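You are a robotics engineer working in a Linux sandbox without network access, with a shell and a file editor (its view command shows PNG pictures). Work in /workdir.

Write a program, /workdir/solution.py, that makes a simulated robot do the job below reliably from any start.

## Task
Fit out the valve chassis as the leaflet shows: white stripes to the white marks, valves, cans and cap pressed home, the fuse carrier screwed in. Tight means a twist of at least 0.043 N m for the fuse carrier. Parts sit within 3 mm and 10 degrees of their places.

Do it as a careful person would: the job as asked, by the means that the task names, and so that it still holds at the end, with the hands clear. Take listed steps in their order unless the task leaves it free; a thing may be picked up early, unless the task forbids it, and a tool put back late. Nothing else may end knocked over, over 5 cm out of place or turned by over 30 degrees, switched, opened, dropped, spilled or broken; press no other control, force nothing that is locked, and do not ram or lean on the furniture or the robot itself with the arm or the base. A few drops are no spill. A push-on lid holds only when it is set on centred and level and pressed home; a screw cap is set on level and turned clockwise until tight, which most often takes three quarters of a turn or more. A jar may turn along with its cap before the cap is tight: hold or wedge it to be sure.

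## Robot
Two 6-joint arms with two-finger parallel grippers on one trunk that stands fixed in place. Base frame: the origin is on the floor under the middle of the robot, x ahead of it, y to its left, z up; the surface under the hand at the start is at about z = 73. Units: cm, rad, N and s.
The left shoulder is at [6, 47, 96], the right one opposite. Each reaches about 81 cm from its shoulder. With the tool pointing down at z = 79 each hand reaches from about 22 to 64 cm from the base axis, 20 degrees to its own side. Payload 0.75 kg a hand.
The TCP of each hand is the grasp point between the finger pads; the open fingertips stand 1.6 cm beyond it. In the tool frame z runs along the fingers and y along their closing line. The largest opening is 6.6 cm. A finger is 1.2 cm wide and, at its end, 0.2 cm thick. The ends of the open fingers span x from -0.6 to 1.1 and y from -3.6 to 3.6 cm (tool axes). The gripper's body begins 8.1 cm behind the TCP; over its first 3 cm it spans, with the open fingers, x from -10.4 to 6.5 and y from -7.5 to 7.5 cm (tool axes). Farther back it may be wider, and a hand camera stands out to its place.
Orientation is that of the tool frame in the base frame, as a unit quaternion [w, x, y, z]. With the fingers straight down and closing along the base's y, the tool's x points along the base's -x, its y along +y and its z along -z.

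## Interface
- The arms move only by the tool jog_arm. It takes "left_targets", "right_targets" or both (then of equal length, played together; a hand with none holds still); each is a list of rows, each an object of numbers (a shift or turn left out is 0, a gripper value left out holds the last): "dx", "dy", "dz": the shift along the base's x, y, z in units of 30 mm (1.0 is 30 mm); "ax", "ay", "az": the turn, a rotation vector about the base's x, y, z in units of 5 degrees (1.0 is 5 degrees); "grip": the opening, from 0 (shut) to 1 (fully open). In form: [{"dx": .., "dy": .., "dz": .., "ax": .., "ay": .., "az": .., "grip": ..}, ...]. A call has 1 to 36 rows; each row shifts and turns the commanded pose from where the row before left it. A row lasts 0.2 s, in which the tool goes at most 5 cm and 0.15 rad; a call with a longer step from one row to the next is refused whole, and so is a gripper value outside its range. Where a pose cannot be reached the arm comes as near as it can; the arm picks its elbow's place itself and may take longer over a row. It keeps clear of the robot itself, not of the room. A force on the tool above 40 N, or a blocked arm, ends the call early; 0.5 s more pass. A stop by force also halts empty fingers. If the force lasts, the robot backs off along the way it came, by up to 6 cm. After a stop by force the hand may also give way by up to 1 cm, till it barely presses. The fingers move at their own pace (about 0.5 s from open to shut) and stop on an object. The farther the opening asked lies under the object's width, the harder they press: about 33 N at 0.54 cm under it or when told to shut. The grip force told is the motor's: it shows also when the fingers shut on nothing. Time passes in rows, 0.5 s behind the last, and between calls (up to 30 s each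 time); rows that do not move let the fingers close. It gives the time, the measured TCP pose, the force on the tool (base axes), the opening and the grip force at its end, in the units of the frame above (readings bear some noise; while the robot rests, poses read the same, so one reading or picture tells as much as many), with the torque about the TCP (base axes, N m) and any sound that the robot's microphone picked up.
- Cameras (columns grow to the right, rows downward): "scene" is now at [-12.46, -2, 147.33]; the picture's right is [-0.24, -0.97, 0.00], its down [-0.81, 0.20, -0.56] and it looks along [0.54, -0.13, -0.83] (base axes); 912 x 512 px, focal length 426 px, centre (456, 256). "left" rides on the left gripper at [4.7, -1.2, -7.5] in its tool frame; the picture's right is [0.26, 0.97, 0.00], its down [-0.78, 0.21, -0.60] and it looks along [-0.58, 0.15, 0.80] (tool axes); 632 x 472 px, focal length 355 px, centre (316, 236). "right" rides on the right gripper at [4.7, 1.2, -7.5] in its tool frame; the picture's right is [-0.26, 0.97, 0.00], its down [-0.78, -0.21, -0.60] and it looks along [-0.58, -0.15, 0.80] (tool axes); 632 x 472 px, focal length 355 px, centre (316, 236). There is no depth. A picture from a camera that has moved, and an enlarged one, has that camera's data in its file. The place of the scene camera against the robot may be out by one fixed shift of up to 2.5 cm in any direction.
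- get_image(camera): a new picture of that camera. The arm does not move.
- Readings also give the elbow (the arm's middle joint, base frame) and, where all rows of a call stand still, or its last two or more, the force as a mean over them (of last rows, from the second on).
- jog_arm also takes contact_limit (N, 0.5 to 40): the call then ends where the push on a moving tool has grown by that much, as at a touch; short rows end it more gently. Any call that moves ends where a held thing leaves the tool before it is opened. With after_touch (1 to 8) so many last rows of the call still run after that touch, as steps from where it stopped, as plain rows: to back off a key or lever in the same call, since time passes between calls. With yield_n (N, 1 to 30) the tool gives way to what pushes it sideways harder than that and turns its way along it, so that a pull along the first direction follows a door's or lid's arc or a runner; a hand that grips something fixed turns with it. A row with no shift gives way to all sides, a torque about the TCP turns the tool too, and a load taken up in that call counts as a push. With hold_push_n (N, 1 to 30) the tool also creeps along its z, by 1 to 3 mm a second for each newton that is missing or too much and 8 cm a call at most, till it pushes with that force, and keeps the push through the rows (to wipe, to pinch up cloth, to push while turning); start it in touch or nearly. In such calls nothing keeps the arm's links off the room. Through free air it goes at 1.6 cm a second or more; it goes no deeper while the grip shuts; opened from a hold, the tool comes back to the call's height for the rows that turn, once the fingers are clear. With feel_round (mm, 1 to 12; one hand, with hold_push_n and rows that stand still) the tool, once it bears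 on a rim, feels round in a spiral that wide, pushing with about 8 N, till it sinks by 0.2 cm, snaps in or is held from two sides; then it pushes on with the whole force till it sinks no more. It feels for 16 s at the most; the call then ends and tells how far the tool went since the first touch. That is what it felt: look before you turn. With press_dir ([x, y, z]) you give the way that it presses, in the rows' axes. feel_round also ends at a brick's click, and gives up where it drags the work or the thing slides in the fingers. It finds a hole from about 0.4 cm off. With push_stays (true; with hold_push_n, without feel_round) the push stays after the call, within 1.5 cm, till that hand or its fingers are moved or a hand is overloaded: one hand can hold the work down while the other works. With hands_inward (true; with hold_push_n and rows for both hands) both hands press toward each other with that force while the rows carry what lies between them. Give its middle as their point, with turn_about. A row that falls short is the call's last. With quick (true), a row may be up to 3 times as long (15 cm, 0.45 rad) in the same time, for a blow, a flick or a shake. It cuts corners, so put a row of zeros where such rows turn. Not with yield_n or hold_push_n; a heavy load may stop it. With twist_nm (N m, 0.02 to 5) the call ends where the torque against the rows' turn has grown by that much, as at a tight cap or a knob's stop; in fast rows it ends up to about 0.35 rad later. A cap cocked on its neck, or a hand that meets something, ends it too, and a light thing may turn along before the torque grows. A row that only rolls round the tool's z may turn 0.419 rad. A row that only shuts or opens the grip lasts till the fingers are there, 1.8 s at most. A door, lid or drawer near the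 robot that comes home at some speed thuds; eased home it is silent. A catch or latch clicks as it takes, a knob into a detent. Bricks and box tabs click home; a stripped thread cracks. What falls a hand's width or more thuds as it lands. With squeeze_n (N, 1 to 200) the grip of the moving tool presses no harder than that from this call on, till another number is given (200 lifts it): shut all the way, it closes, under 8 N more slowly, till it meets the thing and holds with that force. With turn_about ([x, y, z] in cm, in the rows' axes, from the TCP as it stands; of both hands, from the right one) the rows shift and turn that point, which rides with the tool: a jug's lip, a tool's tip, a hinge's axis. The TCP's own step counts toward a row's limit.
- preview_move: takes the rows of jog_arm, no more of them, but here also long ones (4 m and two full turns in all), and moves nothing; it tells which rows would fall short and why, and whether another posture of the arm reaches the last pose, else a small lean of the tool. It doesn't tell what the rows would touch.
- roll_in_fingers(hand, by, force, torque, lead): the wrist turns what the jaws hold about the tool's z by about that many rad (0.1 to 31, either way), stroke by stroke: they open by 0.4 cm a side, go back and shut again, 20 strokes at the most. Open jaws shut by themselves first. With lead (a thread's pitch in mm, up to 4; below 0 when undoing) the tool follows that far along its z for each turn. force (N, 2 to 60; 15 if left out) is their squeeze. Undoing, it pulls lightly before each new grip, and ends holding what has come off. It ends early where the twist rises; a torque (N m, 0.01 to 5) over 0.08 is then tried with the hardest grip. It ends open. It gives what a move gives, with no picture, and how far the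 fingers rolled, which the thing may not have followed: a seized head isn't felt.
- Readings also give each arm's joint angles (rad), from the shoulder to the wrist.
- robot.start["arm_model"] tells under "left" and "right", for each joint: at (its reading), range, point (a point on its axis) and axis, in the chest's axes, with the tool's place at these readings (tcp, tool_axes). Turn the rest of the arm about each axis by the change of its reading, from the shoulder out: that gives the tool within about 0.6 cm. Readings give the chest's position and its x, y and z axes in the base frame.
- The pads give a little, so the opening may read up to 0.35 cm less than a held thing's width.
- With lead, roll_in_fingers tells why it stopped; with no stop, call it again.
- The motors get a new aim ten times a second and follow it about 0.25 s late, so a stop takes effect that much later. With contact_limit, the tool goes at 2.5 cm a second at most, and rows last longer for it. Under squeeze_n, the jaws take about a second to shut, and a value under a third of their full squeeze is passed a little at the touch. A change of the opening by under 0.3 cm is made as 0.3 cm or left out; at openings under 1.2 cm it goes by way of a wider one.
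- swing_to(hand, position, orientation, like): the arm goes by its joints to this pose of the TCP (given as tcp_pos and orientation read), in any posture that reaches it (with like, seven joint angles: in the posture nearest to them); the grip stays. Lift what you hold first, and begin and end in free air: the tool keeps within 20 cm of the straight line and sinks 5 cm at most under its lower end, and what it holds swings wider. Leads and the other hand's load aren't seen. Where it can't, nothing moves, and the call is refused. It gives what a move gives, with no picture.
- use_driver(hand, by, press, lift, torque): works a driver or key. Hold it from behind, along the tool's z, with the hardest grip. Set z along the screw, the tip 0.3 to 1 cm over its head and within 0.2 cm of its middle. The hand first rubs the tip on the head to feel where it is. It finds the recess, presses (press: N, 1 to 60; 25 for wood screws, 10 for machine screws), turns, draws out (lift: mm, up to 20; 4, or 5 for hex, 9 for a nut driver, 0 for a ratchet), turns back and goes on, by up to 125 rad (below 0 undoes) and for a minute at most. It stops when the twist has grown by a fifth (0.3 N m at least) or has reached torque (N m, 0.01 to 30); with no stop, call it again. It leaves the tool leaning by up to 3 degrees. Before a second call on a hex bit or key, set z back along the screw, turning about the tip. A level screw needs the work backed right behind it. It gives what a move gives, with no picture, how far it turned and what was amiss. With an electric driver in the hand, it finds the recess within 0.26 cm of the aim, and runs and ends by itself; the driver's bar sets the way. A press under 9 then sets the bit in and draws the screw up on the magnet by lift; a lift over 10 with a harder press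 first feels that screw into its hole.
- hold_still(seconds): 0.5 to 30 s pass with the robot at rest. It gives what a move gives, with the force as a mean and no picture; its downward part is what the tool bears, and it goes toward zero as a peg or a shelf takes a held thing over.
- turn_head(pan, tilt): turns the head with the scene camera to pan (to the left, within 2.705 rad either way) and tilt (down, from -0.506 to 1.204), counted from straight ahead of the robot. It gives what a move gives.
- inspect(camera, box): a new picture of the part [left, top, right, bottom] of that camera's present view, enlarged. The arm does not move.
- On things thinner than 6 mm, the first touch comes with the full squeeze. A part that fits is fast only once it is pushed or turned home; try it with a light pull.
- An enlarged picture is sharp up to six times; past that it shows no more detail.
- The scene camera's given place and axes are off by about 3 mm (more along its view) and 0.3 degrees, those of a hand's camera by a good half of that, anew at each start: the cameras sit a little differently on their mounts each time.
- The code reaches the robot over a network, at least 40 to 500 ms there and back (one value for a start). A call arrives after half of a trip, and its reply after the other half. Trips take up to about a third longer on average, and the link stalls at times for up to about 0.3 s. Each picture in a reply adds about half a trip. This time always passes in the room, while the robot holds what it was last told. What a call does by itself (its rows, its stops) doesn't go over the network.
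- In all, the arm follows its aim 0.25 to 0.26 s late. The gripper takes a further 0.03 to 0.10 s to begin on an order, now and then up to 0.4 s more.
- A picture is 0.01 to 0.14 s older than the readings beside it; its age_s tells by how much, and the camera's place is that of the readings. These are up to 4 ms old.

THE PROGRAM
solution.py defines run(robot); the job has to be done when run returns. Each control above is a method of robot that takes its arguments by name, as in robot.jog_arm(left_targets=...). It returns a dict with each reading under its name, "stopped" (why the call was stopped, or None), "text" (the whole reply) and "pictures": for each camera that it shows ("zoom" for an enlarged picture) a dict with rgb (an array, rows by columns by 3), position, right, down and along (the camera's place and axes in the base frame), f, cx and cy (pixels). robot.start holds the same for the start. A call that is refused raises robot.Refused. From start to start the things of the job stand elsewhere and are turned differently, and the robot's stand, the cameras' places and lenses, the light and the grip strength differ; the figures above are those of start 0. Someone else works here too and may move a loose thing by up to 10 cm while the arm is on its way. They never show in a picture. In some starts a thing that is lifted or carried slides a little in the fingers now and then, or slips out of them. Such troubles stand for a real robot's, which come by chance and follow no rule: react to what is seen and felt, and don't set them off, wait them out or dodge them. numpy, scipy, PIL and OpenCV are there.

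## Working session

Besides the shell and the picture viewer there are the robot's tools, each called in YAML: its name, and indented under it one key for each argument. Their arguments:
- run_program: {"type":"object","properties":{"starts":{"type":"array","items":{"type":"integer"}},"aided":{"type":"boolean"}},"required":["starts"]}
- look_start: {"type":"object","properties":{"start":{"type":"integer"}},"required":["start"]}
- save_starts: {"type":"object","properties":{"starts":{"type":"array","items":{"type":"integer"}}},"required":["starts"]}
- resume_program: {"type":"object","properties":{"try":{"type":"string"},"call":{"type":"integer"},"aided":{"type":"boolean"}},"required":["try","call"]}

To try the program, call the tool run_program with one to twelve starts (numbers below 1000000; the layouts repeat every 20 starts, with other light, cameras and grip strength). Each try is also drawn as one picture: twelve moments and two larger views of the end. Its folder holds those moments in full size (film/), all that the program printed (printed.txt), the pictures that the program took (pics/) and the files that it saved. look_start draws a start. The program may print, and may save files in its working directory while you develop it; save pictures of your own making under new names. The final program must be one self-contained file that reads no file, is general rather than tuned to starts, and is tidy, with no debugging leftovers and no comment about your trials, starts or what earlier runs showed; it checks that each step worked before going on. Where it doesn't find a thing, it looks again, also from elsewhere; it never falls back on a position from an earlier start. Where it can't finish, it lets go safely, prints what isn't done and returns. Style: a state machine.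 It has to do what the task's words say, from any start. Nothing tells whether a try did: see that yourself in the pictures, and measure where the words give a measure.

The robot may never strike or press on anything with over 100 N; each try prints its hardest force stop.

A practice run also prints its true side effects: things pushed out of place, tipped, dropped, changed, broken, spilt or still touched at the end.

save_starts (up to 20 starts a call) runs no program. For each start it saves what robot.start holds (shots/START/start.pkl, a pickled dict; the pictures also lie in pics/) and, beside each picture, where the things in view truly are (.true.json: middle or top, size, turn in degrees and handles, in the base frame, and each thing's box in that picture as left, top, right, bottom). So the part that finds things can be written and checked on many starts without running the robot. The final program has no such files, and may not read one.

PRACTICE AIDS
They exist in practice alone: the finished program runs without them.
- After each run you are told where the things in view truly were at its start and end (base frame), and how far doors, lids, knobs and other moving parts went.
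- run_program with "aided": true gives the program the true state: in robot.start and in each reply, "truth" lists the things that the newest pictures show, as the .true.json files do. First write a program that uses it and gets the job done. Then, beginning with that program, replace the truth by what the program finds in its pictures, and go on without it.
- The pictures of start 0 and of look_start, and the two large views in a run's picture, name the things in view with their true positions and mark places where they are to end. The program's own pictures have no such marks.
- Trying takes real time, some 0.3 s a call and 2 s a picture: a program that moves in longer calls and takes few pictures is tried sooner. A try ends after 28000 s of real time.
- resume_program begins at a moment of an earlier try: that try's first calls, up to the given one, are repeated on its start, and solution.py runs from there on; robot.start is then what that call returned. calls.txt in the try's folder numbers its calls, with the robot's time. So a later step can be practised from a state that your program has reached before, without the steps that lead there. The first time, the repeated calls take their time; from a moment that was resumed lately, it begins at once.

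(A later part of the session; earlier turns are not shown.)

```bash
cd /workdir && cat src/50_vision.py src/60_calib.py
```

```text
# ---------------------------------------------------------------- matching the shapes to pictures

TONE_AXES = np.array([[0.35, 0.35, 0.35], [1.0, -1.0, 0.0], [0.0, -1.0, 1.0]], np.float32).T
DARK = 20.0


def tone(rgb):
    """Log brightness and two log colour ratios: their steps hardly depend on the light."""
    return np.log(np.asarray(rgb, np.float32) + DARK) @ TONE_AXES


def sample(image, pixels):
    flat = pixels.reshape(-1, pixels.shape[-2], 2).astype(np.float32)
    values = cv2.remap(image, flat, None, cv2.INTER_LINEAR, borderMode=cv2.BORDER_REPLICATE)
    return values.reshape(*pixels.shape[:-1], *image.shape[2:])


def camera_frame(picture):
    left, _, right = np.linalg.svd(np.array([picture["right"], picture["down"], picture["along"]]).T)
    return pose(left @ right, picture["position"])


@dataclass
class Outline:
    """Points on the visible edges of a thing, in its own frame."""
    points: np.ndarray
    normals: np.ndarray  # outward, in the picture
    contrast: np.ndarray  # expected step of tone from outside to inside


class View:
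    """A picture, the true pose of its camera, and the fingers that hide a part of it."""

    def __init__(self, picture, frame, fingers=()):
        self.rgb = np.asarray(picture["rgb"], np.float32)
        self.frame, self.fingers = frame, fingers
        self.focal, self.centre = picture["f"], np.array([picture["cx"], picture["cy"]]) - 0.5
        self.size = np.array(self.rgb.shape[1::-1])

    def pixels(self, seen):
        return seen[..., :2] / np.maximum(seen[..., 2:], 0.1) * self.focal + self.centre

    def project(self, points):
        return self.pixels(apply(invert(self.frame), points))

    def inside(self, pixels, margin=3):
        return np.all((pixels > margin) & (pixels < self.size - 1 - margin), axis=-1)

    def hull(self, points):
        """The corners of a convex solid's outline, in the camera's frame."""
        seen = apply(invert(self.frame), points)
        front, behind = seen[seen[:, 2] > 1], seen[seen[:, 2] <= 1]
        cuts = front[:, None] + (behind - front[:, None]) * ((front[:, 2:] - 1) / (front[:, 2:] - behind[:, 2]))[..., None]
        seen = np.vstack([front, cuts.reshape(-1, 3)])
        if len(seen) < 3:
            return None
        return seen[cv2.convexHull(self.pixels(seen).astype(np.float32), returnPoints=False)[:, 0]]

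    def paint(self, things, held=None):
        """A picture of solid numbers, and per number its thing, colour and outline. Number 0 is the background."""
        def farness(thing):
            top = apply(thing.pose, UP * thing.height)
            return thing.carrier, norm((top - self.frame[:3, 3])[:2]) - 0.3 * top[2]

        solids = []
        for thing in sorted((t for t in things if t is not held), key=farness, reverse=True) + [None, held][:2 if held else 1]:
            if thing is None:
                solids += [(None, "black", self.hull(finger)) for finger in self.fingers]
                continue
            from_above = apply(invert(thing.pose), self.frame[:3, 3])[2] > 2
            solids += [(thing, colour, self.hull(apply(thing.pose, points)))
                       for colour, points in thing.solids[::1 if from_above else -1]]
        solids = [(None, "table", None)] + [solid for solid in solids if solid[2] is not None]
        numbers = np.zeros(self.rgb.shape[:2], np.uint16)
        for number, (_, _, hull) in enumerate(solids[1:], 1):
            cv2.fillConvexPoly(numbers, np.rint(self.pixels(hull) * 16).astype(np.int32), number, shift=4)
        return numbers, solids

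    def outline(self, group, things, held=None, spacing=4.0):
        """The visible edges of a group of things, in the frame of the first."""
        numbers, solids = self.paint(things, held)
        tones = tone([COLOURS[colour] for _, colour, _ in solids])
        found = [(np.zeros((0, 3)), np.zeros((0, 2)), np.zeros((0, 3)))]
        for number, (thing, _, hull) in enumerate(solids):
            if thing not in group or len(hull) < 3:
                continue
            hull = np.vstack([hull, hull[:1]])
            corners = self.pixels(hull)
            sides = np.diff(corners, axis=0)
            reached = np.r_[0, np.cumsum(np.hypot(*sides.T))]
            along = np.arange(spacing / 2, reached[-1], spacing)
            side = np.searchsorted(reached, along) - 1
            pixels = np.stack([np.interp(along, reached, values) for values in corners.T], axis=1)
            depth = 1 / np.interp(along, reached, 1 / hull[:, 2])
            normals = sides[side][:, ::-1] * [1, -1] / np.diff(reached)[side, None]
            shown = self.inside(pixels)
            pixels, depth, normals = pixels[shown], depth[shown], normals[shown]
            inner, outer = (numbers[tuple(np.rint(pixels + normals * step).astype(int).T[::-1])] for step in (-1.2, 2.0))
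            contrast = tones[number] - tones[outer]
            keep = (inner == number) & (outer < number) & contrast.any(axis=1)
            seen = np.c_[(pixels - self.centre) / self.focal, np.ones(len(pixels))] * depth[:, None]
            found.append((apply(invert(group[0].pose) @ self.frame, seen[keep]), normals[keep], contrast[keep]))
        return Outline(*(np.vstack(column) for column in zip(*found)))


def agreement(steps, expected):
    """How much steps of tone look like the expected ones: about their size if alike, near 0 if not."""
    size = np.linalg.norm(expected, axis=-1)
    along = (steps * expected).sum(axis=-1) / size
    sure = 0.85 * np.clip(size / 0.6, 0, 1)
    length = np.linalg.norm(steps, axis=-1)
    return sure * np.maximum(along, 0) ** 2 / (length + 1e-6) + (1 - sure) * length


def carry(group, motion):
    for thing in group:
        thing.pose = motion @ thing.pose


def search(view, group, things, pivot, spans, grain=4.0, held=None):
    """Moves a group to the best of a grid of shifts and turns about pivot, and returns its score from 0 to 1."""
    edges = view.outline(group, things, held)
    if len(edges.points) < 12:
        return 0.0
    chosen = np.linspace(0, len(edges.points) - 1, min(len(edges.points), 240)).astype(int)
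    seen = apply(invert(view.frame) @ group[0].pose, edges.points[chosen])
    across = np.c_[edges.normals[chosen], np.zeros(len(chosen))] * seen[:, 2:] * grain * 0.9 / view.focal
    probes = apply(invert(pivot) @ view.frame, np.vstack([seen - across, seen + across]))
    to_camera = invert(view.frame) @ pivot
    grid = []
    for axis, span in zip(np.eye(6), spans):
        nudged = view.pixels(apply(to_camera @ small_pose(axis * 1e-3), probes)) - view.pixels(apply(to_camera, probes))
        count = math.ceil(span * np.sqrt((nudged ** 2).sum(axis=1).mean()) * 1e3 / grain - 0.3)
        grid.append(np.linspace(-span, span, 2 * count + 1) if count else [0.0])
    trials = np.stack(np.meshgrid(*grid), axis=-1).reshape(-1, 6)
    tones = tone(cv2.GaussianBlur(view.rgb, (0, 0), grain / 3))
    scores = []
    for batch in np.array_split(trials, 1 + len(trials) // 1000):
        turns = (to_camera[:3, :3] @ Rotation.from_rotvec(batch[:, 3:]).as_matrix()).astype(np.float32)
        pixels = view.pixels(probes.astype(np.float32) @ turns.transpose(0, 2, 1) + apply(to_camera, batch[:, None, :3]))
        inner, outer = np.split(sample(tones, pixels), 2, axis=1)
        full = np.clip(0.5 * np.linalg.norm(edges.contrast[chosen], axis=1), 0.2, 0.6)
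        scores.append(np.minimum(agreement(inner - outer, edges.contrast[chosen]) / full, 1).mean(axis=1))
    scores = np.concatenate(scores)
    carry(group, pivot @ small_pose(trials[scores.argmax()]) @ invert(pivot))
    return float(scores.max())


def nearest_edges(view, pixels, edges, reach):
    """Distance along each normal to the picture's best fitting edge, and whether there is one."""
    steps = np.arange(-reach - 1.5, reach + 1.6, 0.5)
    profile = sample(cv2.GaussianBlur(view.rgb, (0, 0), 0.7), pixels[:, None] + edges.normals[:, None] * steps[:, None])
    slope = (profile[:, :-2] - profile[:, 2:]) / (profile.mean(axis=1, keepdims=True) + DARK) @ TONE_AXES
    strength = agreement(slope, edges.contrast[:, None])
    before, middle, after = strength[:, :-2], strength[:, 1:-1], strength[:, 2:]
    steps = steps[2:-2]
    rating = np.minimum(middle, 0.15) * (middle >= before) * (middle >= after) * np.exp(-1.2 * (steps / reach) ** 2)
    best = np.arange(len(pixels)), rating.argmax(axis=1)
    bend = np.minimum(before[best] - 2 * middle[best] + after[best], -1e-6)
    return steps[best[1]] + 0.25 * (before[best] - after[best]) / bend, (rating[best] > 0) & (middle[best] > 0.03)


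def fit(views, group, things, pivot, sigmas, reaches=(6, 4, 3, 2, 2), held=None):
    """Lays a group's edges on those of the pictures, by shifts and turns about pivot that are likely within sigmas.

    Returns the share of edge points that were met and the covariance of the result.
    """
    x, share, prior = np.zeros(6), 0.0, np.diag(1 / np.square(sigmas))
    information = prior
    for reach in reaches:
        rows, gaps, total = [], [], 0
        for view in views:
            edges = view.outline(group, things, held)
            total += len(edges.points)
            if not len(edges.points):
                continue
            points = apply(invert(pivot @ small_pose(x)) @ group[0].pose, edges.points)
            pixels = view.project(apply(pivot @ small_pose(x), points))
            gap, found = nearest_edges(view, pixels, edges, reach)
            nudged = [view.project(apply(pivot @ small_pose(x + axis * 1e-4), points)) - pixels for axis in np.eye(6)]
            rows.append((np.array(nudged) * edges.normals).sum(axis=2).T[found] * 1e4)
            gaps.append(gap[found])
        if total < 12:
            return 0.0, np.linalg.inv(prior)
        rows, gaps, step = np.vstack(rows), np.concatenate(gaps), np.zeros(6)
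        for _ in range(8):
            weights = 0.25 / (1 + ((gaps - rows @ step) / (reach / 4)) ** 2)
            information = rows.T * weights @ rows + prior
            step = np.linalg.solve(information, rows.T @ (weights * gaps) - prior @ x)
        carry(group, pivot @ small_pose(x + step) @ invert(pivot @ small_pose(x)))
        x = x + step
        share = float((np.abs(gaps - rows @ step) < 1.0).sum() / total)
    return share, np.linalg.inv(information)


def read_stripe(view, part, things, held=None):
    """Turns a part about its axis so that its stripe lies where the picture shows it. True if it shows."""
    numbers, solids = view.paint(things, held)
    own = [number for number, (thing, colour, _) in enumerate(solids) if thing is part and colour == part.solids[0][0]]
    angles = np.radians(np.arange(-180, 180, 2.0))
    outward = np.stack([-np.cos(angles), -np.sin(angles), 0 * angles], axis=1)
    heights = np.linspace(BAND[0] + 0.25, BAND[1] - 0.2, 7)
    points = apply(part.pose, outward[:, None] * (BAND[2] + 0.03) + heights[:, None] * UP)
    pixels = view.project(points)
    towards = apply(invert(part.pose), view.frame[:3, 3])[:2]
    facing = outward[:, :2] @ towards - BAND[2] > 0.2 * norm(towards)
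    shown = view.inside(pixels, 0) & facing[:, None]
    shown[shown] = np.isin(numbers[tuple(np.rint(pixels[shown]).astype(int).T[::-1])], own)
    whiteness = np.log(sample(view.rgb, pixels).min(axis=2) + DARK)
    ridge = whiteness - np.maximum(np.roll(whiteness, 7, axis=0), np.roll(whiteness, -7, axis=0))
    usable = shown & np.roll(shown, 5, axis=0) & np.roll(shown, -5, axis=0)
    # Letters are shorter than the stripe, so they fail at some height.
    strength = np.sort(np.where(usable, ridge, np.inf), axis=1)[:, 0]
    strength[usable.sum(axis=1) < 4] = 0.0
    peak = int(strength.argmax())
    if strength[peak] < 0.2:
        return False
    near = np.arange(peak - 6, peak + 7)
    white = whiteness[near % len(angles)][:, usable[peak]].mean(axis=1)
    white = np.maximum(white - (white.max() + max(white[0], white[-1])) / 2, 0)
    part.pose = part.pose @ upright([0, 0, 0], angles[peak] + math.radians(2) * ((near - peak) @ white) / white.sum())
    part.spin_known = True
    return True


# ---------------------------------------------------------------- hand cameras and calibration

class Eye:
    """The camera on one hand."""

    def __init__(self, arm):
        self.arm = arm
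        self.told_mount = invert(arm.chain.home) @ camera_frame(arm.robot.start["pictures"][arm.side])
        self.error = np.zeros(6)  # of the told mount
        self.sightings = []  # joint readings, chassis as seen from the camera, weight of that

    @property
    def mount(self):
        return self.told_mount @ small_pose(self.error)

    def frame(self, q):
        return self.arm.chain.forward(q + self.arm.offset) @ self.mount

    def view(self, picture):
        """The picture as a View; the camera's told pose also gives the freshest joint readings."""
        arm = self.arm
        q = arm.chain.inverse(camera_frame(picture) @ invert(self.told_mount), arm.q)
        arm.q = arm.q if q is None else q
        return View(picture, self.frame(arm.q), [apply(arm.tool, finger) for finger in finger_hulls(arm.opening)])

    def look(self):
        return self.view(self.arm.robot.get_image(camera=self.arm.side)["pictures"][self.arm.side])


class Head:
    """The scene camera."""

    def __init__(self, robot):
        self.robot = robot
        self.correction = np.eye(4)  # takes its told pose to the true one
        self.pan = self.whole = None

    def turn(self, pan):
        if pan != self.pan:
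            self.robot.turn_head(pan=pan, tilt=0.87)
            self.pan, self.whole = pan, self.robot.get_image(camera="scene")["pictures"]["scene"]

    def view(self, picture):
        return View(picture, self.correction @ camera_frame(picture))

    def zoom(self, middle, half):
        """An enlarged view of a box in the room."""
        whole = self.view(self.whole)
        pixels = whole.project(middle + block("", (-1, 1), (-1, 1), (-1, 1))[1] * half)
        box = np.clip([pixels.min(axis=0), pixels.max(axis=0)], 0, whole.size).astype(int)
        if np.any(box[1] - box[0] < 8):
            raise Trouble("a place is out of the scene camera's view")
        return self.view(self.robot.inspect(camera="scene", box=box.ravel().tolist())["pictures"]["zoom"])


def calibrate(eyes, chassis):
    """Finds the joints' reading errors, the cameras' mounts and the chassis that explain all sightings."""
    start = np.r_[chassis.pose[:3, 3], yaw_of(chassis.pose)]

    def adopt(x):
        chassis.pose = upright(x[:3], x[3])
        for eye, values in zip(eyes, x[4:].reshape(-1, 12)):
            eye.arm.offset, eye.error = values[:6], values[6:]

    def misfit(x):
        adopt(x)
        out = [(x[:4] - [*start[:2], TABLE + PLATE, start[3]]) / [2.0, 2.0, 0.1, 0.05]]
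        for eye in eyes:
            out += [eye.arm.offset / 0.04, eye.error / [0.15, 0.15, 0.2, 0.003, 0.003, 0.003]]
            for q, seen, weight in eye.sightings:
                gap = invert(eye.frame(q) @ seen) @ chassis.pose
                out.append(weight @ np.r_[gap[:3, 3], rot_log(gap[:3, :3])])
        return np.concatenate(out)

    guess = np.concatenate([start] + [np.r_[eye.arm.offset, eye.error] for eye in eyes])
    adopt(least_squares(misfit, guess, x_scale="jac", loss="soft_l1", f_scale=2.0).x)


def sight_chassis(eye, view, chassis, things, doubt):
    """Measures the chassis in a hand camera's view, in which it may be off by doubt rad. True if it was found."""
    believed = chassis.pose
    search(view, [chassis], things, view.frame, np.array([0, 0, 8, 1, 1, 0.6]) * doubt, 6.0)
    search(view, [chassis], things, view.frame, [0, 0, 1.0, 0.03, 0.03, 0.04], 3.0)
    share, spread = fit([view], [chassis], things, chassis.pose, [1, 1, 1, 0.1, 0.1, 0.1], (8, 8, 6, 4, 3, 2, 2))
    seen, chassis.pose = invert(view.frame) @ chassis.pose, believed
    if share < 0.5:
        return False
    spread = spread + np.diag(np.square([0.025, 0.025, 0.025, 0.0012, 0.0012, 0.0012]))
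    eye.sightings.append((eye.arm.q, seen, np.linalg.cholesky(np.linalg.inv(spread)).T))
    return True


def viewpoint(arm, target, heading, tilt, distance, lowest):
    """A tool pose from which target shows in the part of the hand camera's picture that the fingers leave free."""
    while True:
        tool = tool_pose(target, heading, tilt)
        tool = shifted(tool, -tool[:3, :3] @ (np.array([-0.33, 0, 0.944]) * distance + [4.7, 0, -7.5]))
        tool[2, 3] = max(tool[2, 3], lowest)
        if spare_reach(arm, tool) > 1.5 or tilt > 0.8:
            return tool
        tilt, distance = tilt + 0.05, distance - 0.3
```

```bash
cd /workdir && cat src/70_world.py src/80_job.py; cat dev/tail.py; cat build.sh
```

```text
# ---------------------------------------------------------------- where everything is

WORK_MIDDLE = np.array([50.0, 0.0, TABLE + 6])
WORK_HALF = np.array([22.0, 44.0, 6.0])
LEAFLET_LEAN = 0.49


class World:
    """All things, kept up to date from the cameras."""

    def __init__(self, robot):
        self.head = Head(robot)
        self.chassis = Thing("chassis", chassis_solids(), carrier=True)
        self.leaflet = Thing("leaflet", [block("white", (0, 0.3), (-21, 21), (0, 30))], carrier=True)
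        self.stands = {side: Thing(side + " stand", stand_solids(places), carrier=True) for side, places in STANDS.items()}
        self.parts = [Thing(name, KINDS[name].solids, upright(at), support=self.stands[side])
                      for side, places in STANDS.items() for name, *at in places]
        self.parts.append(Thing("white cap", KINDS["white cap"].solids))
        self.things = []  # those that have been found

    def group(self, carrier):
        return [carrier] + [part for part in self.parts if part.support is carrier]

    def find(self, view, group, starts, spans, grain):
        """Searches for a group about each of the starts, and fits it at the best. Returns the share of edges met."""
        things = self.things + [thing for thing in group if thing not in self.things]
        results = []
        for start in starts:
            carry(group, start @ invert(group[0].pose))
            pivot = upright(start[:3, 3], yaw_of(start))
            results.append((search(view, group, things, pivot, spans, grain), group[0].pose))
        carry(group, max(results, key=lambda result: result[0])[1] @ invert(group[0].pose))
        turning = spans[5] > 0
        search(view, group, things, upright(group[0].place), [1.5, 1.5, 0, 0, 0, 0.15 * turning], 3.0)
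        sigmas = [1, 1, 0.01, 0.001, 0.001, 0.1 if turning else 0.001]
        return fit([view], group, things, upright(group[0].place), sigmas)[0]

    def note_found(self, things):
        self.things += [thing for thing in things if thing not in self.things]

    def find_chassis(self, view):
        """Finds the chassis, or, once it is known, makes the scene camera agree with it."""
        chassis, group = self.chassis, self.group(self.chassis)
        known, believed = chassis in self.things, chassis.pose
        starts = [believed] if known else [upright([*WORK_MIDDLE[:2], TABLE + PLATE], yaw) for yaw in (-0.5, 0, 0.5)]
        self.find(view, group, starts, [4, 4, 0, 0, 0, 0.04] if known else [14, 14, 0, 0, 0, 0.25], 5.0)
        things = self.things if known else group
        share = fit([view], group, things, chassis.pose, [2, 2, 2, 0.005, 0.005, 0.05], (6, 6, 4, 3, 2, 2))[0]
        if not known:
            believed = upright([*chassis.place[:2], TABLE + PLATE], yaw_of(chassis.pose))
        change = believed @ invert(chassis.pose)
        carry(group, change)
        if share < 0.45:
            raise Trouble("the chassis was not found")
        self.head.correction, view.frame = change @ self.head.correction, change @ view.frame
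        self.note_found(group)

    def find_leaflet(self):
        """The leaflet matters only as an obstacle behind the chassis."""
        behind = self.chassis.pose @ pose(rot([0, LEAFLET_LEAN, 0]), [20, 0, -PLATE])
        if self.find(self.head.view(self.head.whole), [self.leaflet], [behind], [14, 14, 0, 0, 0, 0.25], 3.0) < 0.5:
            self.leaflet.pose = shifted(behind, -self.chassis.pose[:3, 0] * 8)
        self.note_found([self.leaflet])

    def find_stand(self, view, side):
        stand, sign = self.stands[side], 1 if side == "left" else -1
        starts = [upright([WORK_MIDDLE[0], sign * 27, TABLE], yaw) for yaw in (-0.8, 0, 0.8)]
        believed = stand.pose
        if self.find(view, self.group(stand), starts, [20, 15, 0, 0, 0, 0.4], 6.0) < 0.55:
            carry(self.group(stand), believed @ invert(stand.pose))
            raise Trouble("the %s was not found" % stand.name)
        self.note_found(self.group(stand))

    def find_loose(self, view, part):
        """Searches the table for a part that stands on nothing else."""
        starts = [upright([WORK_MIDDLE[0], y, TABLE]) for y in (-30, 0, 30)]
        if self.find(view, [part], starts, [22, 15, 0, 0, 0, 0], 3.0) < 0.4:
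            raise Trouble("the %s was not found" % part.name)
        self.note_found([part])

    def survey(self, pan):
        """Finds everything with the scene camera."""
        self.head.turn(pan)
        view = self.head.zoom(WORK_MIDDLE, WORK_HALF)
        self.find_chassis(view)
        self.find_leaflet()
        for side in self.stands:
            self.find_stand(view, side)
        for part in self.parts:
            if part.support is None:
                self.find_loose(view, part)

    def look_closely(self, view, part):
        """Measures a waiting part, and its stand, in a hand camera's view."""
        group = self.group(part.support) if part.support else [part]
        pivot, turning = upright(part.place), part.support is not None
        search(view, group, self.things, pivot, [1.2, 1.2, 0, 0, 0, 0.05 * turning], 4.0)
        share = fit([view], group, self.things, pivot, [0.5, 0.5, 0.1, 0.003, 0.003, 0.03 if turning else 0.001])[0]
        own = fit([view], [part], self.things, upright(part.place), [0.1, 0.1, 0.02, 0.004, 0.004, 0.001], (4, 3, 2))[0]
        if share < 0.4 or own < 0.35:
            raise Trouble("the %s is not where it was" % part.name)
        for other in group[turning:]:
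            if other.kind.keyed and (other is part or not other.spin_known):
                read_stripe(view, other, self.things)

    def look_at_held(self, view, part, tool):
        """Measures how a part sits in the fingers."""
        believed = part.pose
        pivot = part.pose @ upright(apply(invert(part.pose), tool[:3, 3]), heading_of(tool) - yaw_of(part.pose))
        share = fit([view], [part], self.things, pivot, [0.15, 0.15, 0.15, 0.012, 0.02, 0.001], (8, 6, 4, 3, 2, 2), part)[0]
        steady, part.pose = part.pose, believed
        search(view, [part], self.things, pivot, [0.8, 0.3, 1.5, 0, 0.25, 0], 5.0, part)
        slid = fit([view], [part], self.things, pivot, [0.3, 0.15, 0.3, 0.012, 0.06, 0.001], (8, 6, 4, 3, 2, 2), part)[0]
        if slid < share + 0.08:
            part.pose = steady
        if max(share, slid) < 0.3:
            part.pose = believed
            raise Trouble("the %s does not show in the fingers" % part.name)
        if part.kind.keyed:
            read_stripe(view, part, self.things, part)


# ---------------------------------------------------------------- the job

# Calibration views of the chassis for the right arm: aim beside its middle, heading and tilt in degrees, distance.
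VIEWS = [(0, -3, 25, 10, 29), (0, 0, 70, 15, 24), (-2, -5, 85, 10, 21), (0, 6, 50, 32, 24), (2, 2, 35, 35, 20),
         (0, -4, -15, 15, 24), (2, -5, 35, -5, 20)]
TOUCH = 3.5  # newtons that show a touch
FIRMEST = 36.0  # newtons of the hardest press
TIGHT = 0.075  # N m to which the fuse carrier is screwed
NUDGES = [(0, 0), (0.15, 0), (-0.15, 0), (0, 0.15), (0, -0.15), (0.3, 0), (-0.3, 0)]  # of the aim, try by try


class Job:
    """A state machine: each state is a method that returns the next one."""

    def __init__(self, robot):
        self.world = World(robot)
        self.arms = {side: Arm(robot, side) for side in ("right", "left")}
        self.eyes = {side: Eye(arm) for side, arm in self.arms.items()}
        self.parked = set()
        self.steps = list(STEPS)  # those not yet done
        self.setbacks = 0  # in the present step
        self.calibrated = False
        self.arm = self.part = self.seat = self.grasp = None
        self.in_hand = None  # the held part's pose in the tool frame
        self.aim = None  # the tool's pose when the held part is home
        self.misses = 0

    def run(self):
        state = self.survey
        while state:
            try:
                state = state()
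            except Trouble as trouble:
                print("Setback: %s." % trouble)
                self.setbacks += 1
                state = self.recover if self.setbacks < 6 else None

    # ------------------------------------------------------------ helpers

    def travel(self, goal, opening=None, margin=1.5):
        things = [thing for thing in self.world.things if self.in_hand is None or thing is not self.part]
        load = None if self.in_hand is None else apply(self.in_hand, skin(self.part))
        self.parked.discard(self.arm.side)
        self.arm.follow(route(self.arm, goal, things, load, margin), opening)

    def park(self, arm):
        if arm.side in self.parked:
            return
        goal = tool_pose([34, 42 * arm.sign, 98], 0, 0.17)
        if arm is self.arm:
            self.travel(goal, margin=2.5)
        arm.swing(goal)
        self.parked.add(arm.side)

    def work_with(self, side):
        for other in self.arms.values():
            if other.side != side:
                self.park(other)
        self.arm = self.arms[side]

    def look(self):
        view = self.eyes[self.arm.side].look()
        if self.in_hand is not None:
            self.part.pose = self.arm.tool @ self.in_hand
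        return view

    def lower(self, goal, floor):
        """Goes down towards goal till the tool touches or is only floor above it. Returns its height above goal."""
        arm = self.arm
        for _ in range(50):
            height = arm.tool[2, 3] - goal[2, 3]
            if height < floor or arm.force[2] > TOUCH or arm.snapped:
                break
            in_between = 2.4 < height < self.part.kind.entry - 1
            arm.move(raised(goal, height - (0.7 if in_between else 0.25)), pace=0.5, rest=False)
        return height

    def bear_down(self, limit, give):
        """Pushes harder and harder, till it snaps, the force is at limit, or the tool has sunk by give."""
        arm, start = self.arm, self.arm.tool[2, 3]
        for _ in range(16):
            if arm.snapped or arm.force[2] > limit - 1.5 or start - arm.tool[2, 3] > give:
                break
            if not arm.push(min(arm.force[2] + 4.5, limit)):
                break

    def ease(self):
        """Takes the load off the tool."""
        for _ in range(3):
            if norm(self.arm.force) > 5:
                self.arm.push(max(1.5, self.arm.force[2] - 18))

    # ------------------------------------------------------------ states

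    def survey(self):
        for arm in self.arms.values():
            self.park(arm)
        self.world.survey((0.0, 0.0, 0.25, -0.25)[self.setbacks % 4])
        return self.choose if self.calibrated else self.calibrate

    def calibrate(self):
        """Looks at the chassis from several sides to learn how each arm's readings err."""
        world = self.world
        for side, eye in self.eyes.items():
            self.work_with(side)
            mirror = -eye.arm.sign
            for x, y, heading, tilt, distance in VIEWS:
                target = apply(world.chassis.pose, [x, y * mirror, 0])
                heading, tilt = math.radians(heading * mirror), math.radians(tilt)
                self.travel(viewpoint(eye.arm, target, heading, tilt, distance, TABLE + 16), OPENING, margin=2.5)
                doubt = (0.25, 0.12, 0.06)[min(len(eye.sightings), 2)]
                if sight_chassis(eye, eye.look(), world.chassis, world.things, doubt):
                    calibrate(list(self.eyes.values()), world.chassis)
            if len(eye.sightings) < 5:
                raise Trouble("the %s hand's camera did not make out the chassis" % side)
        self.calibrated = True
        return self.survey

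    def choose(self):
        """Takes up the next step, with the nearest part of its sort."""
        if not self.steps:
            return self.review
        name, at = self.steps[0]
        world = self.world
        waiting = [part for part in world.parts if part.name == name and part.support is not world.chassis]
        self.part = min(waiting, key=lambda part: part.place[0])
        self.seat = world.chassis.pose @ upright([*at, self.part.kind.seat])
        self.work_with(self.part.kind.side)
        self.misses = 0
        return self.approach

    def approach(self):
        """Looks at the part from close by, till its stripe is known and the hand is lined up to take it."""
        part, arm, world = self.part, self.arm, self.world
        front = yaw_of(part.pose)
        for swing in (0.0, 0.9, -0.9, 1.5, -1.5, 0.0):
            settled = part.spin_known or not part.kind.keyed
            self.grasp = plan_grasp(arm, part, self.seat, world.things, None if settled else front + swing)
            self.travel(within_reach(arm, backed_off(self.grasp.pick, STANDOFF)), part.kind.width + PICK_GAP)
            before = part.pose
            world.look_closely(self.look(), part)
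            change = difference(part.pose, before)
            if settled and norm(change[:3]) < 0.8 and abs(change[5]) < 0.2:
                self.grasp.pick = upright(part.place, change[5] * part.kind.keyed) @ pose(point=-before[:3, 3]) @ self.grasp.pick
                return self.take
        raise Trouble("the stripe of the %s was not found" % part.name)

    def take(self):
        part, arm, pick = self.part, self.arm, self.grasp.pick
        arm.move(within_reach(arm, backed_off(pick, 4.0), 0.4), pace=1.2)
        arm.move(backed_off(pick, 1.2), pace=0.8)
        arm.settle(pick, 0.1)
        arm.grip(0.0, squeeze_n=200)
        arm.send([arm.command])
        if abs(arm.opening - part.kind.width) > 0.35:
            raise Trouble("the jaws missed the %s" % part.name)
        self.in_hand, part.support = invert(arm.tool) @ part.pose, None
        arm.move(within_reach(arm, raised(arm.tool, 2.3), 0.2), pace=0.5)
        return self.bring

    def bring(self):
        self.aim = self.grasp.place
        self.travel(within_reach(self.arm, raised(self.aim, self.part.kind.entry + 1.6), 0.3))
        return self.align

    def align(self):
        """Measures the held part above its seat and works out where the tool has to go."""
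        part, arm = self.part, self.arm
        for _ in range(4):
            self.world.look_at_held(self.look(), part, arm.tool)
            self.in_hand = invert(arm.tool) @ part.pose
            seat = self.seat if part.kind.keyed else upright(self.seat[:3, 3], yaw_of(self.aim @ self.in_hand))
            before, self.aim = self.aim, seat @ invert(self.in_hand)
            change = difference(self.aim, before)
            if norm(change[:3]) < 0.6 and norm(change[3:]) < 0.1:
                return self.insert
            arm.move(within_reach(arm, raised(self.aim, part.kind.entry + 1.6), 0.3), pace=1.0)
        raise Trouble("the %s does not sit still in the fingers" % part.name)

    def insert(self):
        """Lowers the part till it is all but home; where it lands on a rim, it is lifted and aimed anew."""
        arm, kind = self.arm, self.part.kind
        aim = shifted(self.aim, rot(UP * heading_of(self.aim)) @ [*NUDGES[self.misses], 0])
        arm.snapped = False
        arm.move(raised(aim, kind.entry + 0.9), pace=0.6)
        arm.settle(raised(aim, kind.entry + 0.35))
        screwed = self.part.name == "fuse carrier"
        for _ in range(4):
            height = self.lower(aim, 0.15 if screwed else -0.6)
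            if height < 0.55 or screwed:
                break
            self.bear_down(10.0, 0.15)
        if arm.tool[2, 3] - aim[2, 3] < 0.55:
            return self.screw if screwed else self.push_home
        self.misses += 1
        if self.misses == len(NUDGES):
            raise Trouble("the %s does not go in" % self.part.name)
        arm.move(raised(aim, kind.entry + 1.6), pace=0.6)
        return self.align

    def push_home(self):
        arm = self.arm
        self.bear_down(self.part.kind.hold, 0.4)
        self.ease()
        self.let_go()
        return self.withdraw if arm.snapped else self.press_top

    def let_go(self):
        part = self.part
        self.arm.grip(part.kind.width + RELEASE_GAP)
        part.pose, part.support, self.in_hand = self.seat, self.world.chassis, None

    def press_top(self):
        """Presses on the part's top with the fingertips, where the grip could not pass on enough force."""
        arm, part, kind = self.arm, self.part, self.part.kind
        tips = tool_pose(part.place + UP * (part.height - kind.press_below), heading_of(self.aim), tilt_of(self.aim))
        tips = shifted(tips, -tips[:3, :3] @ [0.8, 0, 1.55])
        arm.move(raised(arm.tool, tips[2, 3] + 1.6 - arm.tool[2, 3]), pace=1.0)
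        for _ in range(2):
            arm.move(raised(tips, 1.4), opening=kind.press_opening)
            arm.settle(raised(tips, 0.6), 0.1)
            self.lower(tips, -0.6)
            self.bear_down(FIRMEST, 0.6)
            self.ease()
            if arm.snapped:
                return self.withdraw
        raise Trouble("the %s did not snap home" % part.name)

    def screw(self):
        """Turns the fuse carrier stroke by stroke with the wrist alone. A light grip slips before the thread suffers."""
        arm = self.arm
        self.let_go()
        middle = within_reach(arm, tool_pose(self.seat[:3, 3] + UP * self.part.kind.grips[0], heading_of(self.aim), 0), 0.15)
        roll = np.eye(6)[5] * 0.15
        tight = 0
        for _ in range(14):
            start = middle @ upright([0, 0, 0], -1.2)
            arm.move(within_reach(arm, raised(start, 0.8), 0.1))
            arm.settle(start, 0.1)
            arm.grip(0.0, squeeze_n=10)
            if abs(arm.opening - self.part.kind.width) > 0.35:
                raise Trouble("the jaws missed the fuse carrier")
            turned = arm.send([arm.command + roll * k for k in range(1, 17)], twist_nm=TIGHT)
            tight = 0 if turned else tight + 1
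            arm.grip(self.part.kind.width + RELEASE_GAP, squeeze_n=200)
            if tight == 2:
                return self.withdraw
        raise Trouble("the fuse carrier did not come tight")

    def withdraw(self):
        arm, part = self.arm, self.part
        rise = max(1.5, part.place[2] + part.height + 2.6 - arm.tool[2, 3])
        arm.move(within_reach(arm, raised(arm.tool, rise), 0.2), pace=1.2)
        self.steps.pop(0)
        self.setbacks = 0
        return self.choose

    def recover(self):
        return None

    def review(self):
        for arm in self.arms.values():
            self.park(arm)
        return None


def run(robot):
    Job(robot).run()


# ======== dev tail
import pickle, time, traceback
LOG=open('log.txt','a'); REC=[]
def say(*a): print(*a,file=LOG,flush=True)
print_=print
def print(*a,**k): print_(*a,**k) if not k else None; LOG.write(' '.join(map(str,a))+'\n'); LOG.flush()
say=lambda *a:(LOG.write(' '.join(map(str,a))+'\n'),LOG.flush())
def F(x,k='%.2f'): return '['+' '.join(k%v for v in np.ravel(x))+']'
NAMES={'white cap':'white top cap','can':'screening can','capacitor':'plug-in capacitor'}
class Spy:
    def __init__(s,r): s._r=r; s.start=r.start; s.Refused=r.Refused; s.n=0; s.truth=None; s.t=0
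    def __getattr__(s,k):
        def f(**kw):
            r=getattr(s._r,k)(**kw); s.n+=1; s.truth=r.get('truth',s.truth); s.t=r.get('time_s',s.t)
            h=[l for l in r['text'].splitlines() if l.startswith('heard')]
            if r.get('stopped') or h: say('    !',s.n,k,r.get('stopped') or '',*h)
            return r
        return f
def truth_of(part):
    if not SPY.truth: return ''
    c=apply(part.pose,UP*part.height/2); T=[t for t in SPY.truth if t['name']==NAMES.get(part.name,part.name)]
    if not T: return ''
    t=min(T,key=lambda t:norm(t['centre']-c)); g=JOB.world.chassis.place-[52.3,-3,76.42]
    return 'est-true %s yaw %.0f tilt %.1f/%s'%(F(c-g-t['centre']),math.degrees(wrap(yaw_of(part.pose)-math.radians(t['yaw']+90)))*part.kind.keyed,math.degrees(lean_of(part.pose)),t['tilt'])
def hook(cls,name,after=None,before=None):
    f=getattr(cls,name) if cls else globals()[name]
    def g(*a,**k):
        c=before(*a,**k) if before else None
        try: r=f(*a,**k)
        except Trouble: 
            if after and name.startswith('look'): after('TROUBLE',c,*a,**k)
            raise
        if after: after(r,c,*a,**k)
        return r
    g.__name__=name
    setattr(cls,name,g) if cls else globals().__setitem__(name,g)
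def st(name):
    def b(j):
        a=j.arm; say('%s %s #%d t=%.0f'%(name,j.part.name if j.part else '',SPY.n,SPY.t),*((F(a.tool[:3,3]),'F',F(a.force,'%.0f'),'op',a.opening) if a else ()))
    hook(Job,name,before=b)
for n in 'survey calibrate approach take align insert push_home press_top screw withdraw recover review stand_up'.split():
    if hasattr(Job,n): st(n)
SH=[]
hook(None,'fit',lambda r,c,*a,**k:SH.append(round(r[0],2)))
def snap(w): return [(t.name,t.pose,t.support and t.support.name,t.spin_known) for t in w.things]
def rec(tag):
    def b(w,view,part,*a): SH.clear(); return part.pose,snap(w)
    def a(r,c,w,view,part,*x):
        d=difference(part.pose,c[0]); say('  ',tag,r or '',SH,'moved',F(d[:3]),F(np.degrees(d[3:]),'%.1f'),truth_of(part))
        REC.append(dict(tag=tag,n=SPY.n,frame=view.frame,fingers=view.fingers,before=c[1],after=snap(w),part=w.things.index(part),args=x,truth=SPY.truth))
    return a,b
hook(World,'look_closely',*rec('close')); hook(World,'look_at_held',*rec('held'))
hook(World,'find',lambda r,c,w,v,g,*a:say('   find',g[0].name,'%.2f'%r,F(g[0].place),'%.0f'%math.degrees(yaw_of(g[0].pose))))
def deg(t): return 'h%.0f t%.0f'%(math.degrees(heading_of(t)),math.degrees(math.acos(-t[2,2])))
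hook(None,'plan_grasp',lambda r,c,arm,part,*a:say('   plan %.2f grip %.1f'%(r.cost,r.pick[2,3]-part.place[2]),deg(r.pick),deg(r.place)))
hook(Arm,'settle',lambda r,c,a,g,*x:say('   settle',SPY.n-c,F(difference(a.tool,g)[:3]),F(a.force,'%.0f')),lambda *a:SPY.n)
hook(Job,'lower',lambda r,c,j,g,*x:say('   lower',SPY.n-c,F(difference(j.arm.tool,g)[:3]),F(j.arm.force,'%.0f')),lambda *a:SPY.n)
hook(Job,'bear_down',lambda r,c,j,*x:say('   bear',SPY.n-c[0],F(j.arm.tool[:3,3]-c[1]),F(j.arm.force,'%.0f'),j.arm.snapped),lambda j,*a:(SPY.n,j.arm.tool[:3,3]))
hook(Job,'let_go',lambda r,c,j:say('   let_go',F(j.arm.tool[:3,3]-c[1]),'F was',F(c[0],'%.0f'),truth_of(j.part)),lambda j:(j.arm.force,j.arm.tool[:3,3]))
def run(robot):
    global SPY,JOB
    SPY=Spy(robot); JOB=Job(SPY)
    try: JOB.run()
    finally:
        for s,e in JOB.eyes.items(): say(s,len(e.sightings),F(np.degrees(e.arm.offset)),F(e.error[:3]),F(e.arm.lag*1e3,'%.0f'))
        say('END',len(JOB.steps),'left; chassis',F(JOB.world.chassis.place),'calls',SPY.n,'t',SPY.t,'cpu %.0f'%time.process_time())
        pickle.dump(REC,open('rec.pkl','wb'))
#!/bin/bash
cd /workdir/src; if [ "$1" = final ]; then cat [0-9]*.py > ../solution.py; else cat [0-9]*.py ../dev/tail.py $1 > ../solution.py; fi
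python3 -m py_compile ../solution.py
```

```bash
cd /workdir && git add -A src dev/*.py build.sh >/dev/null 2>&1; git -c user.name=a -c user.email=a@b commit -qm "first full program" ; ls runs/017_start1 runs/017_start1/film; ls start0/pics view | head -80; cat runs/017_start1/printed.txt | head
```

```text
runs/017_start1:
calls.txt
film
film.png
log.txt
pics
printed.txt
rec.pkl
solution.py

runs/017_start1/film:
00_0s.png
01_39s.png
02_80s.png
03_120s.png
04_184s.png
05_276s.png
06_345s.png
07_477s.png
08_654s.png
09_808s.png
10_946s.png
11_1080s.png
start0/pics:
000_left.json
000_left.png
000_right.json
000_right.png
000_scene.json
000_scene.png

view:
a.png
b.png
leaf.png
m.png
m15.png
m16.png
m16r.png
scene_0.png
scene_12.png
scene_16.png
scene_4.png
scene_8.pngbash: git: command not found
```

View /workdir/runs/017_start1/film.png

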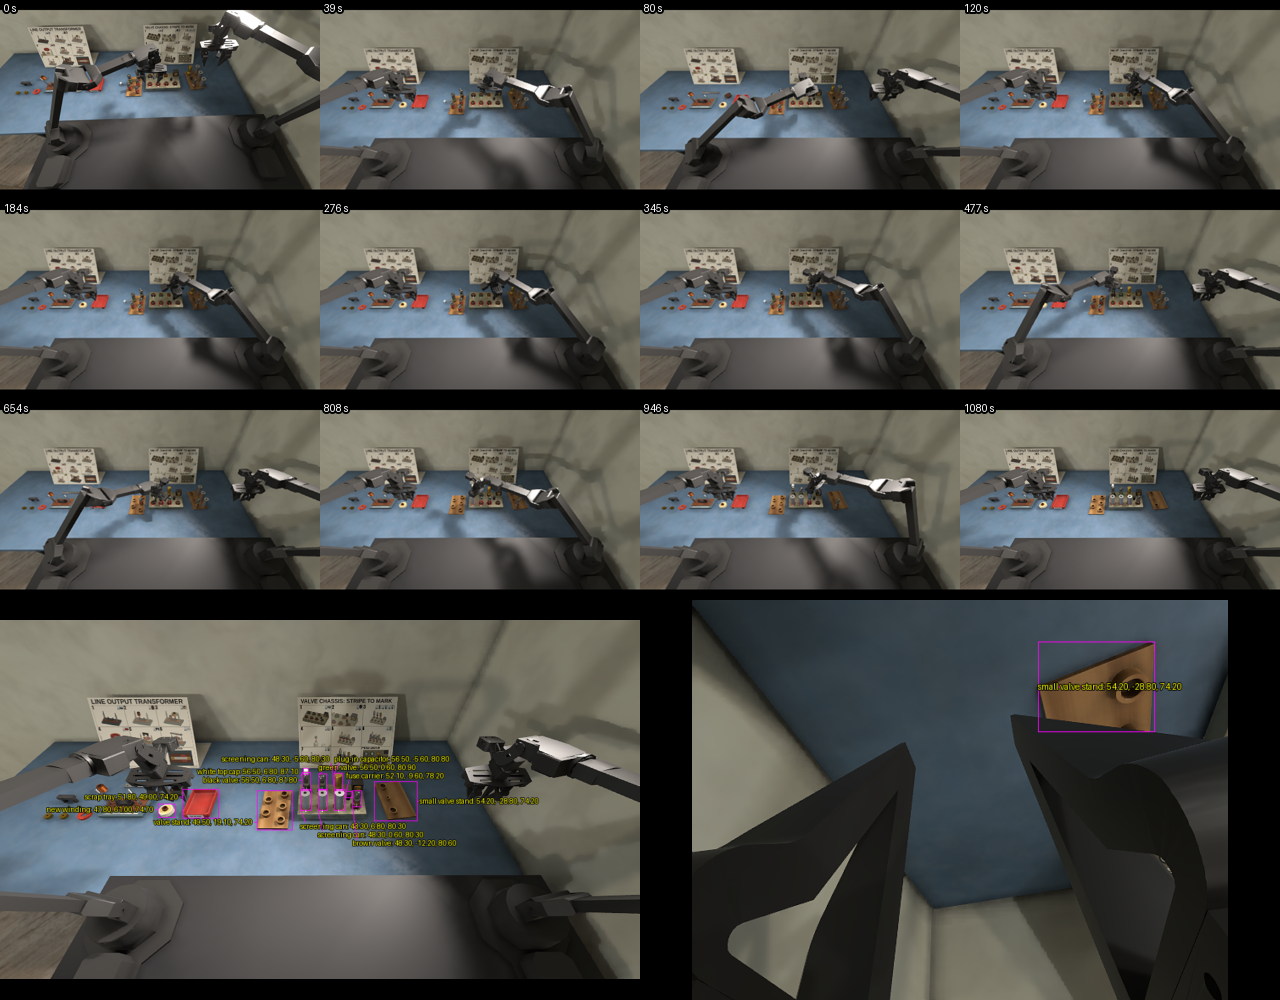

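View /workdir/view/leaf.png

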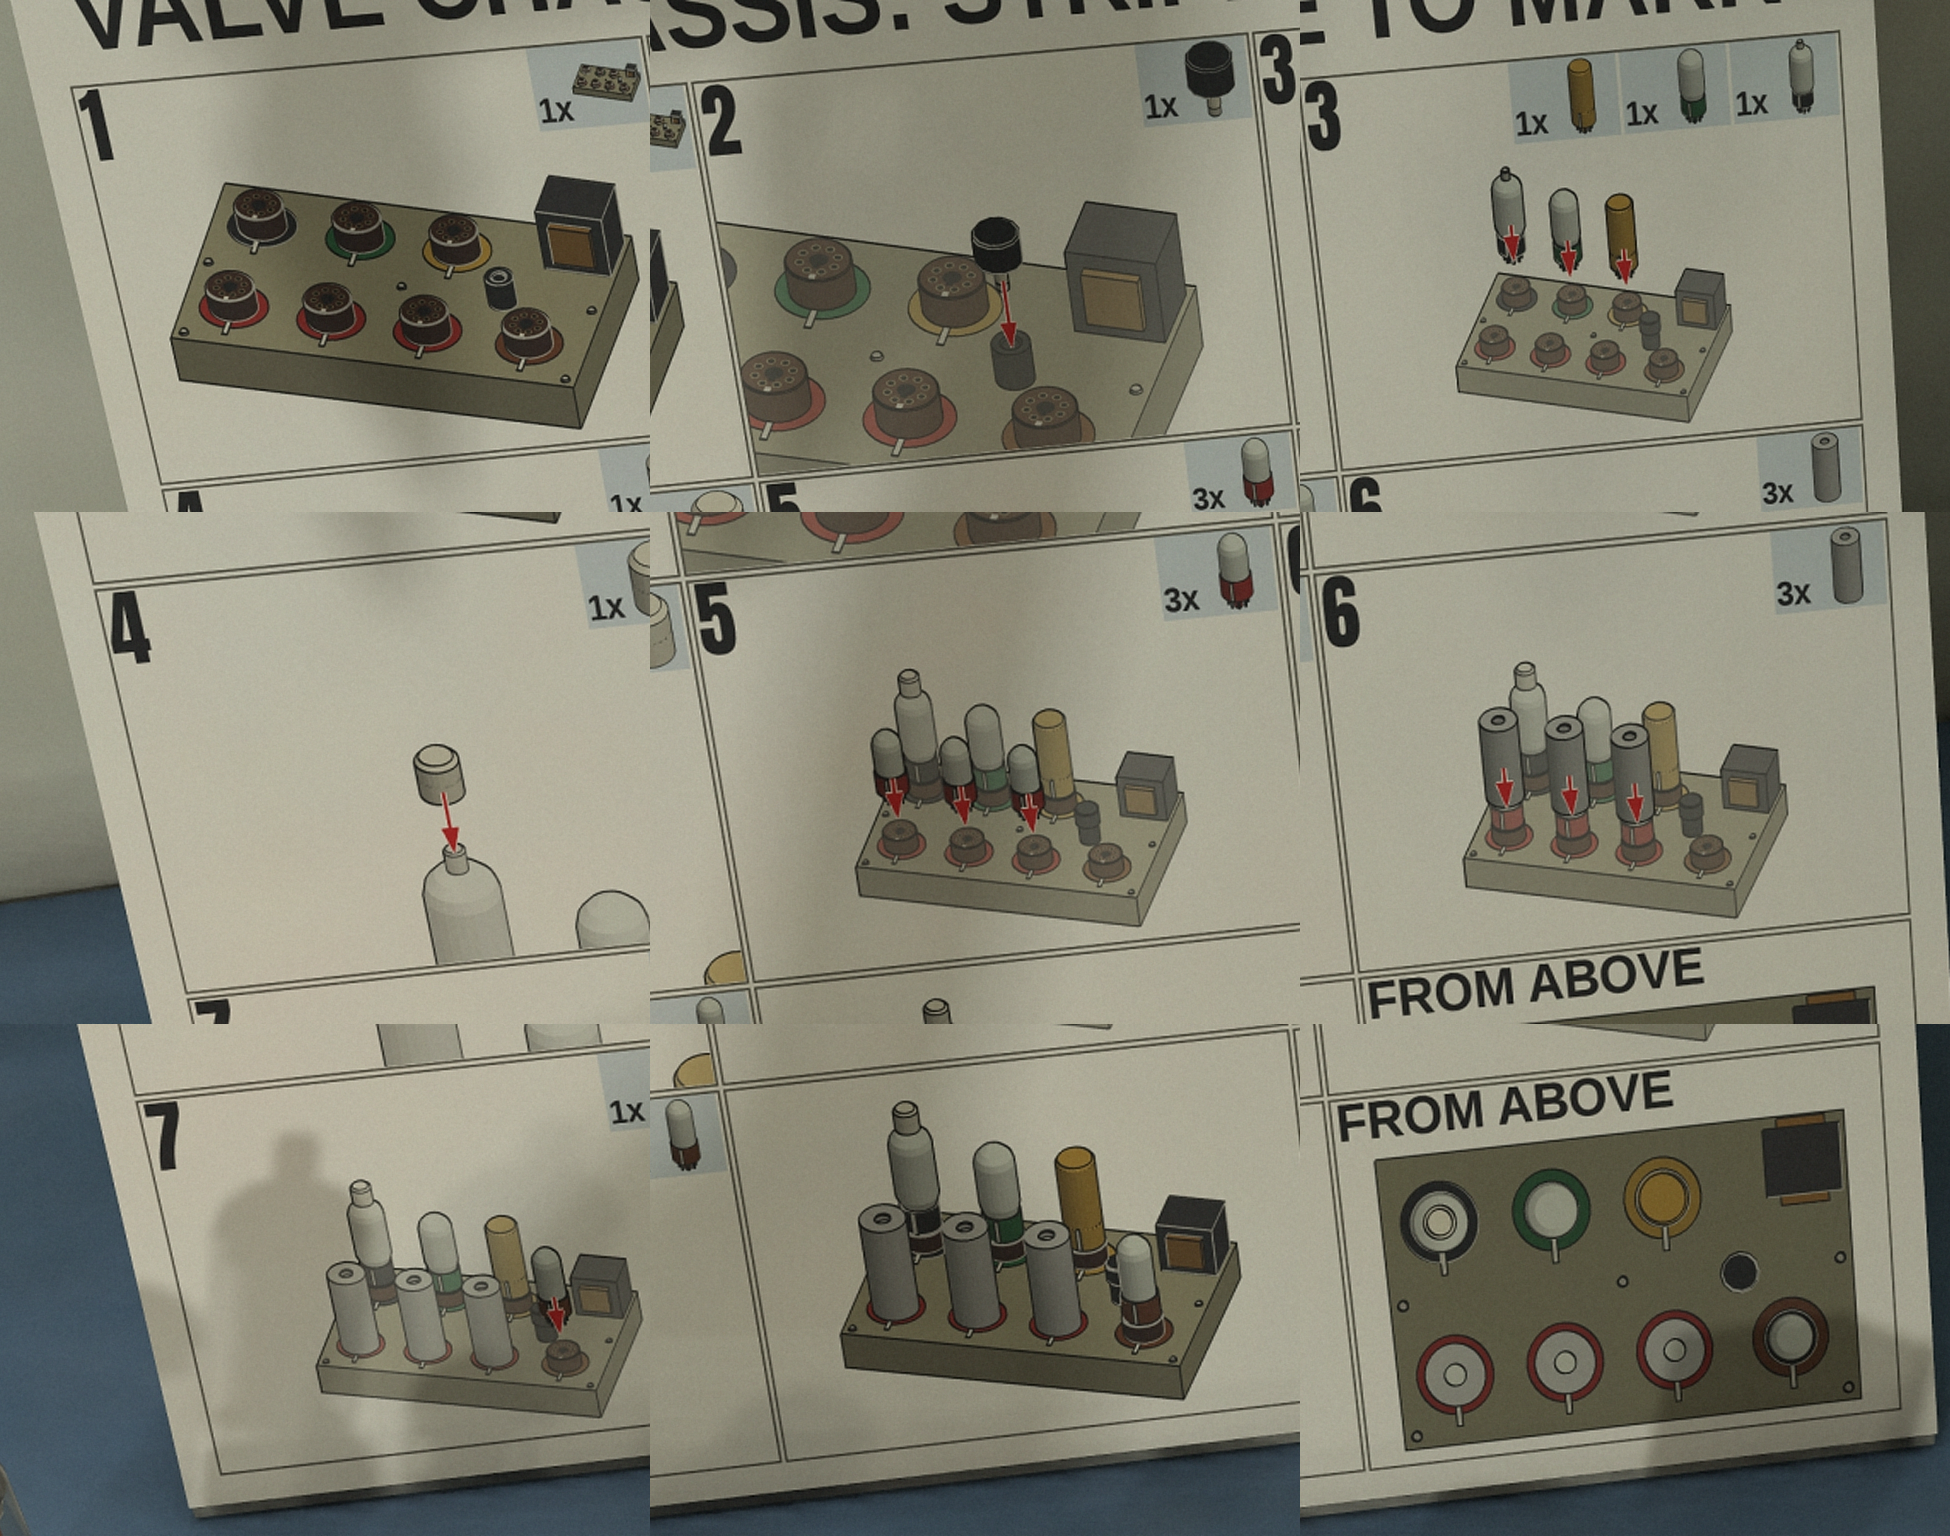

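```bash
cd /workdir && mkdir -p bak && cp -r src bak/src_017 && ./build.sh
```

```text
(no output)
```

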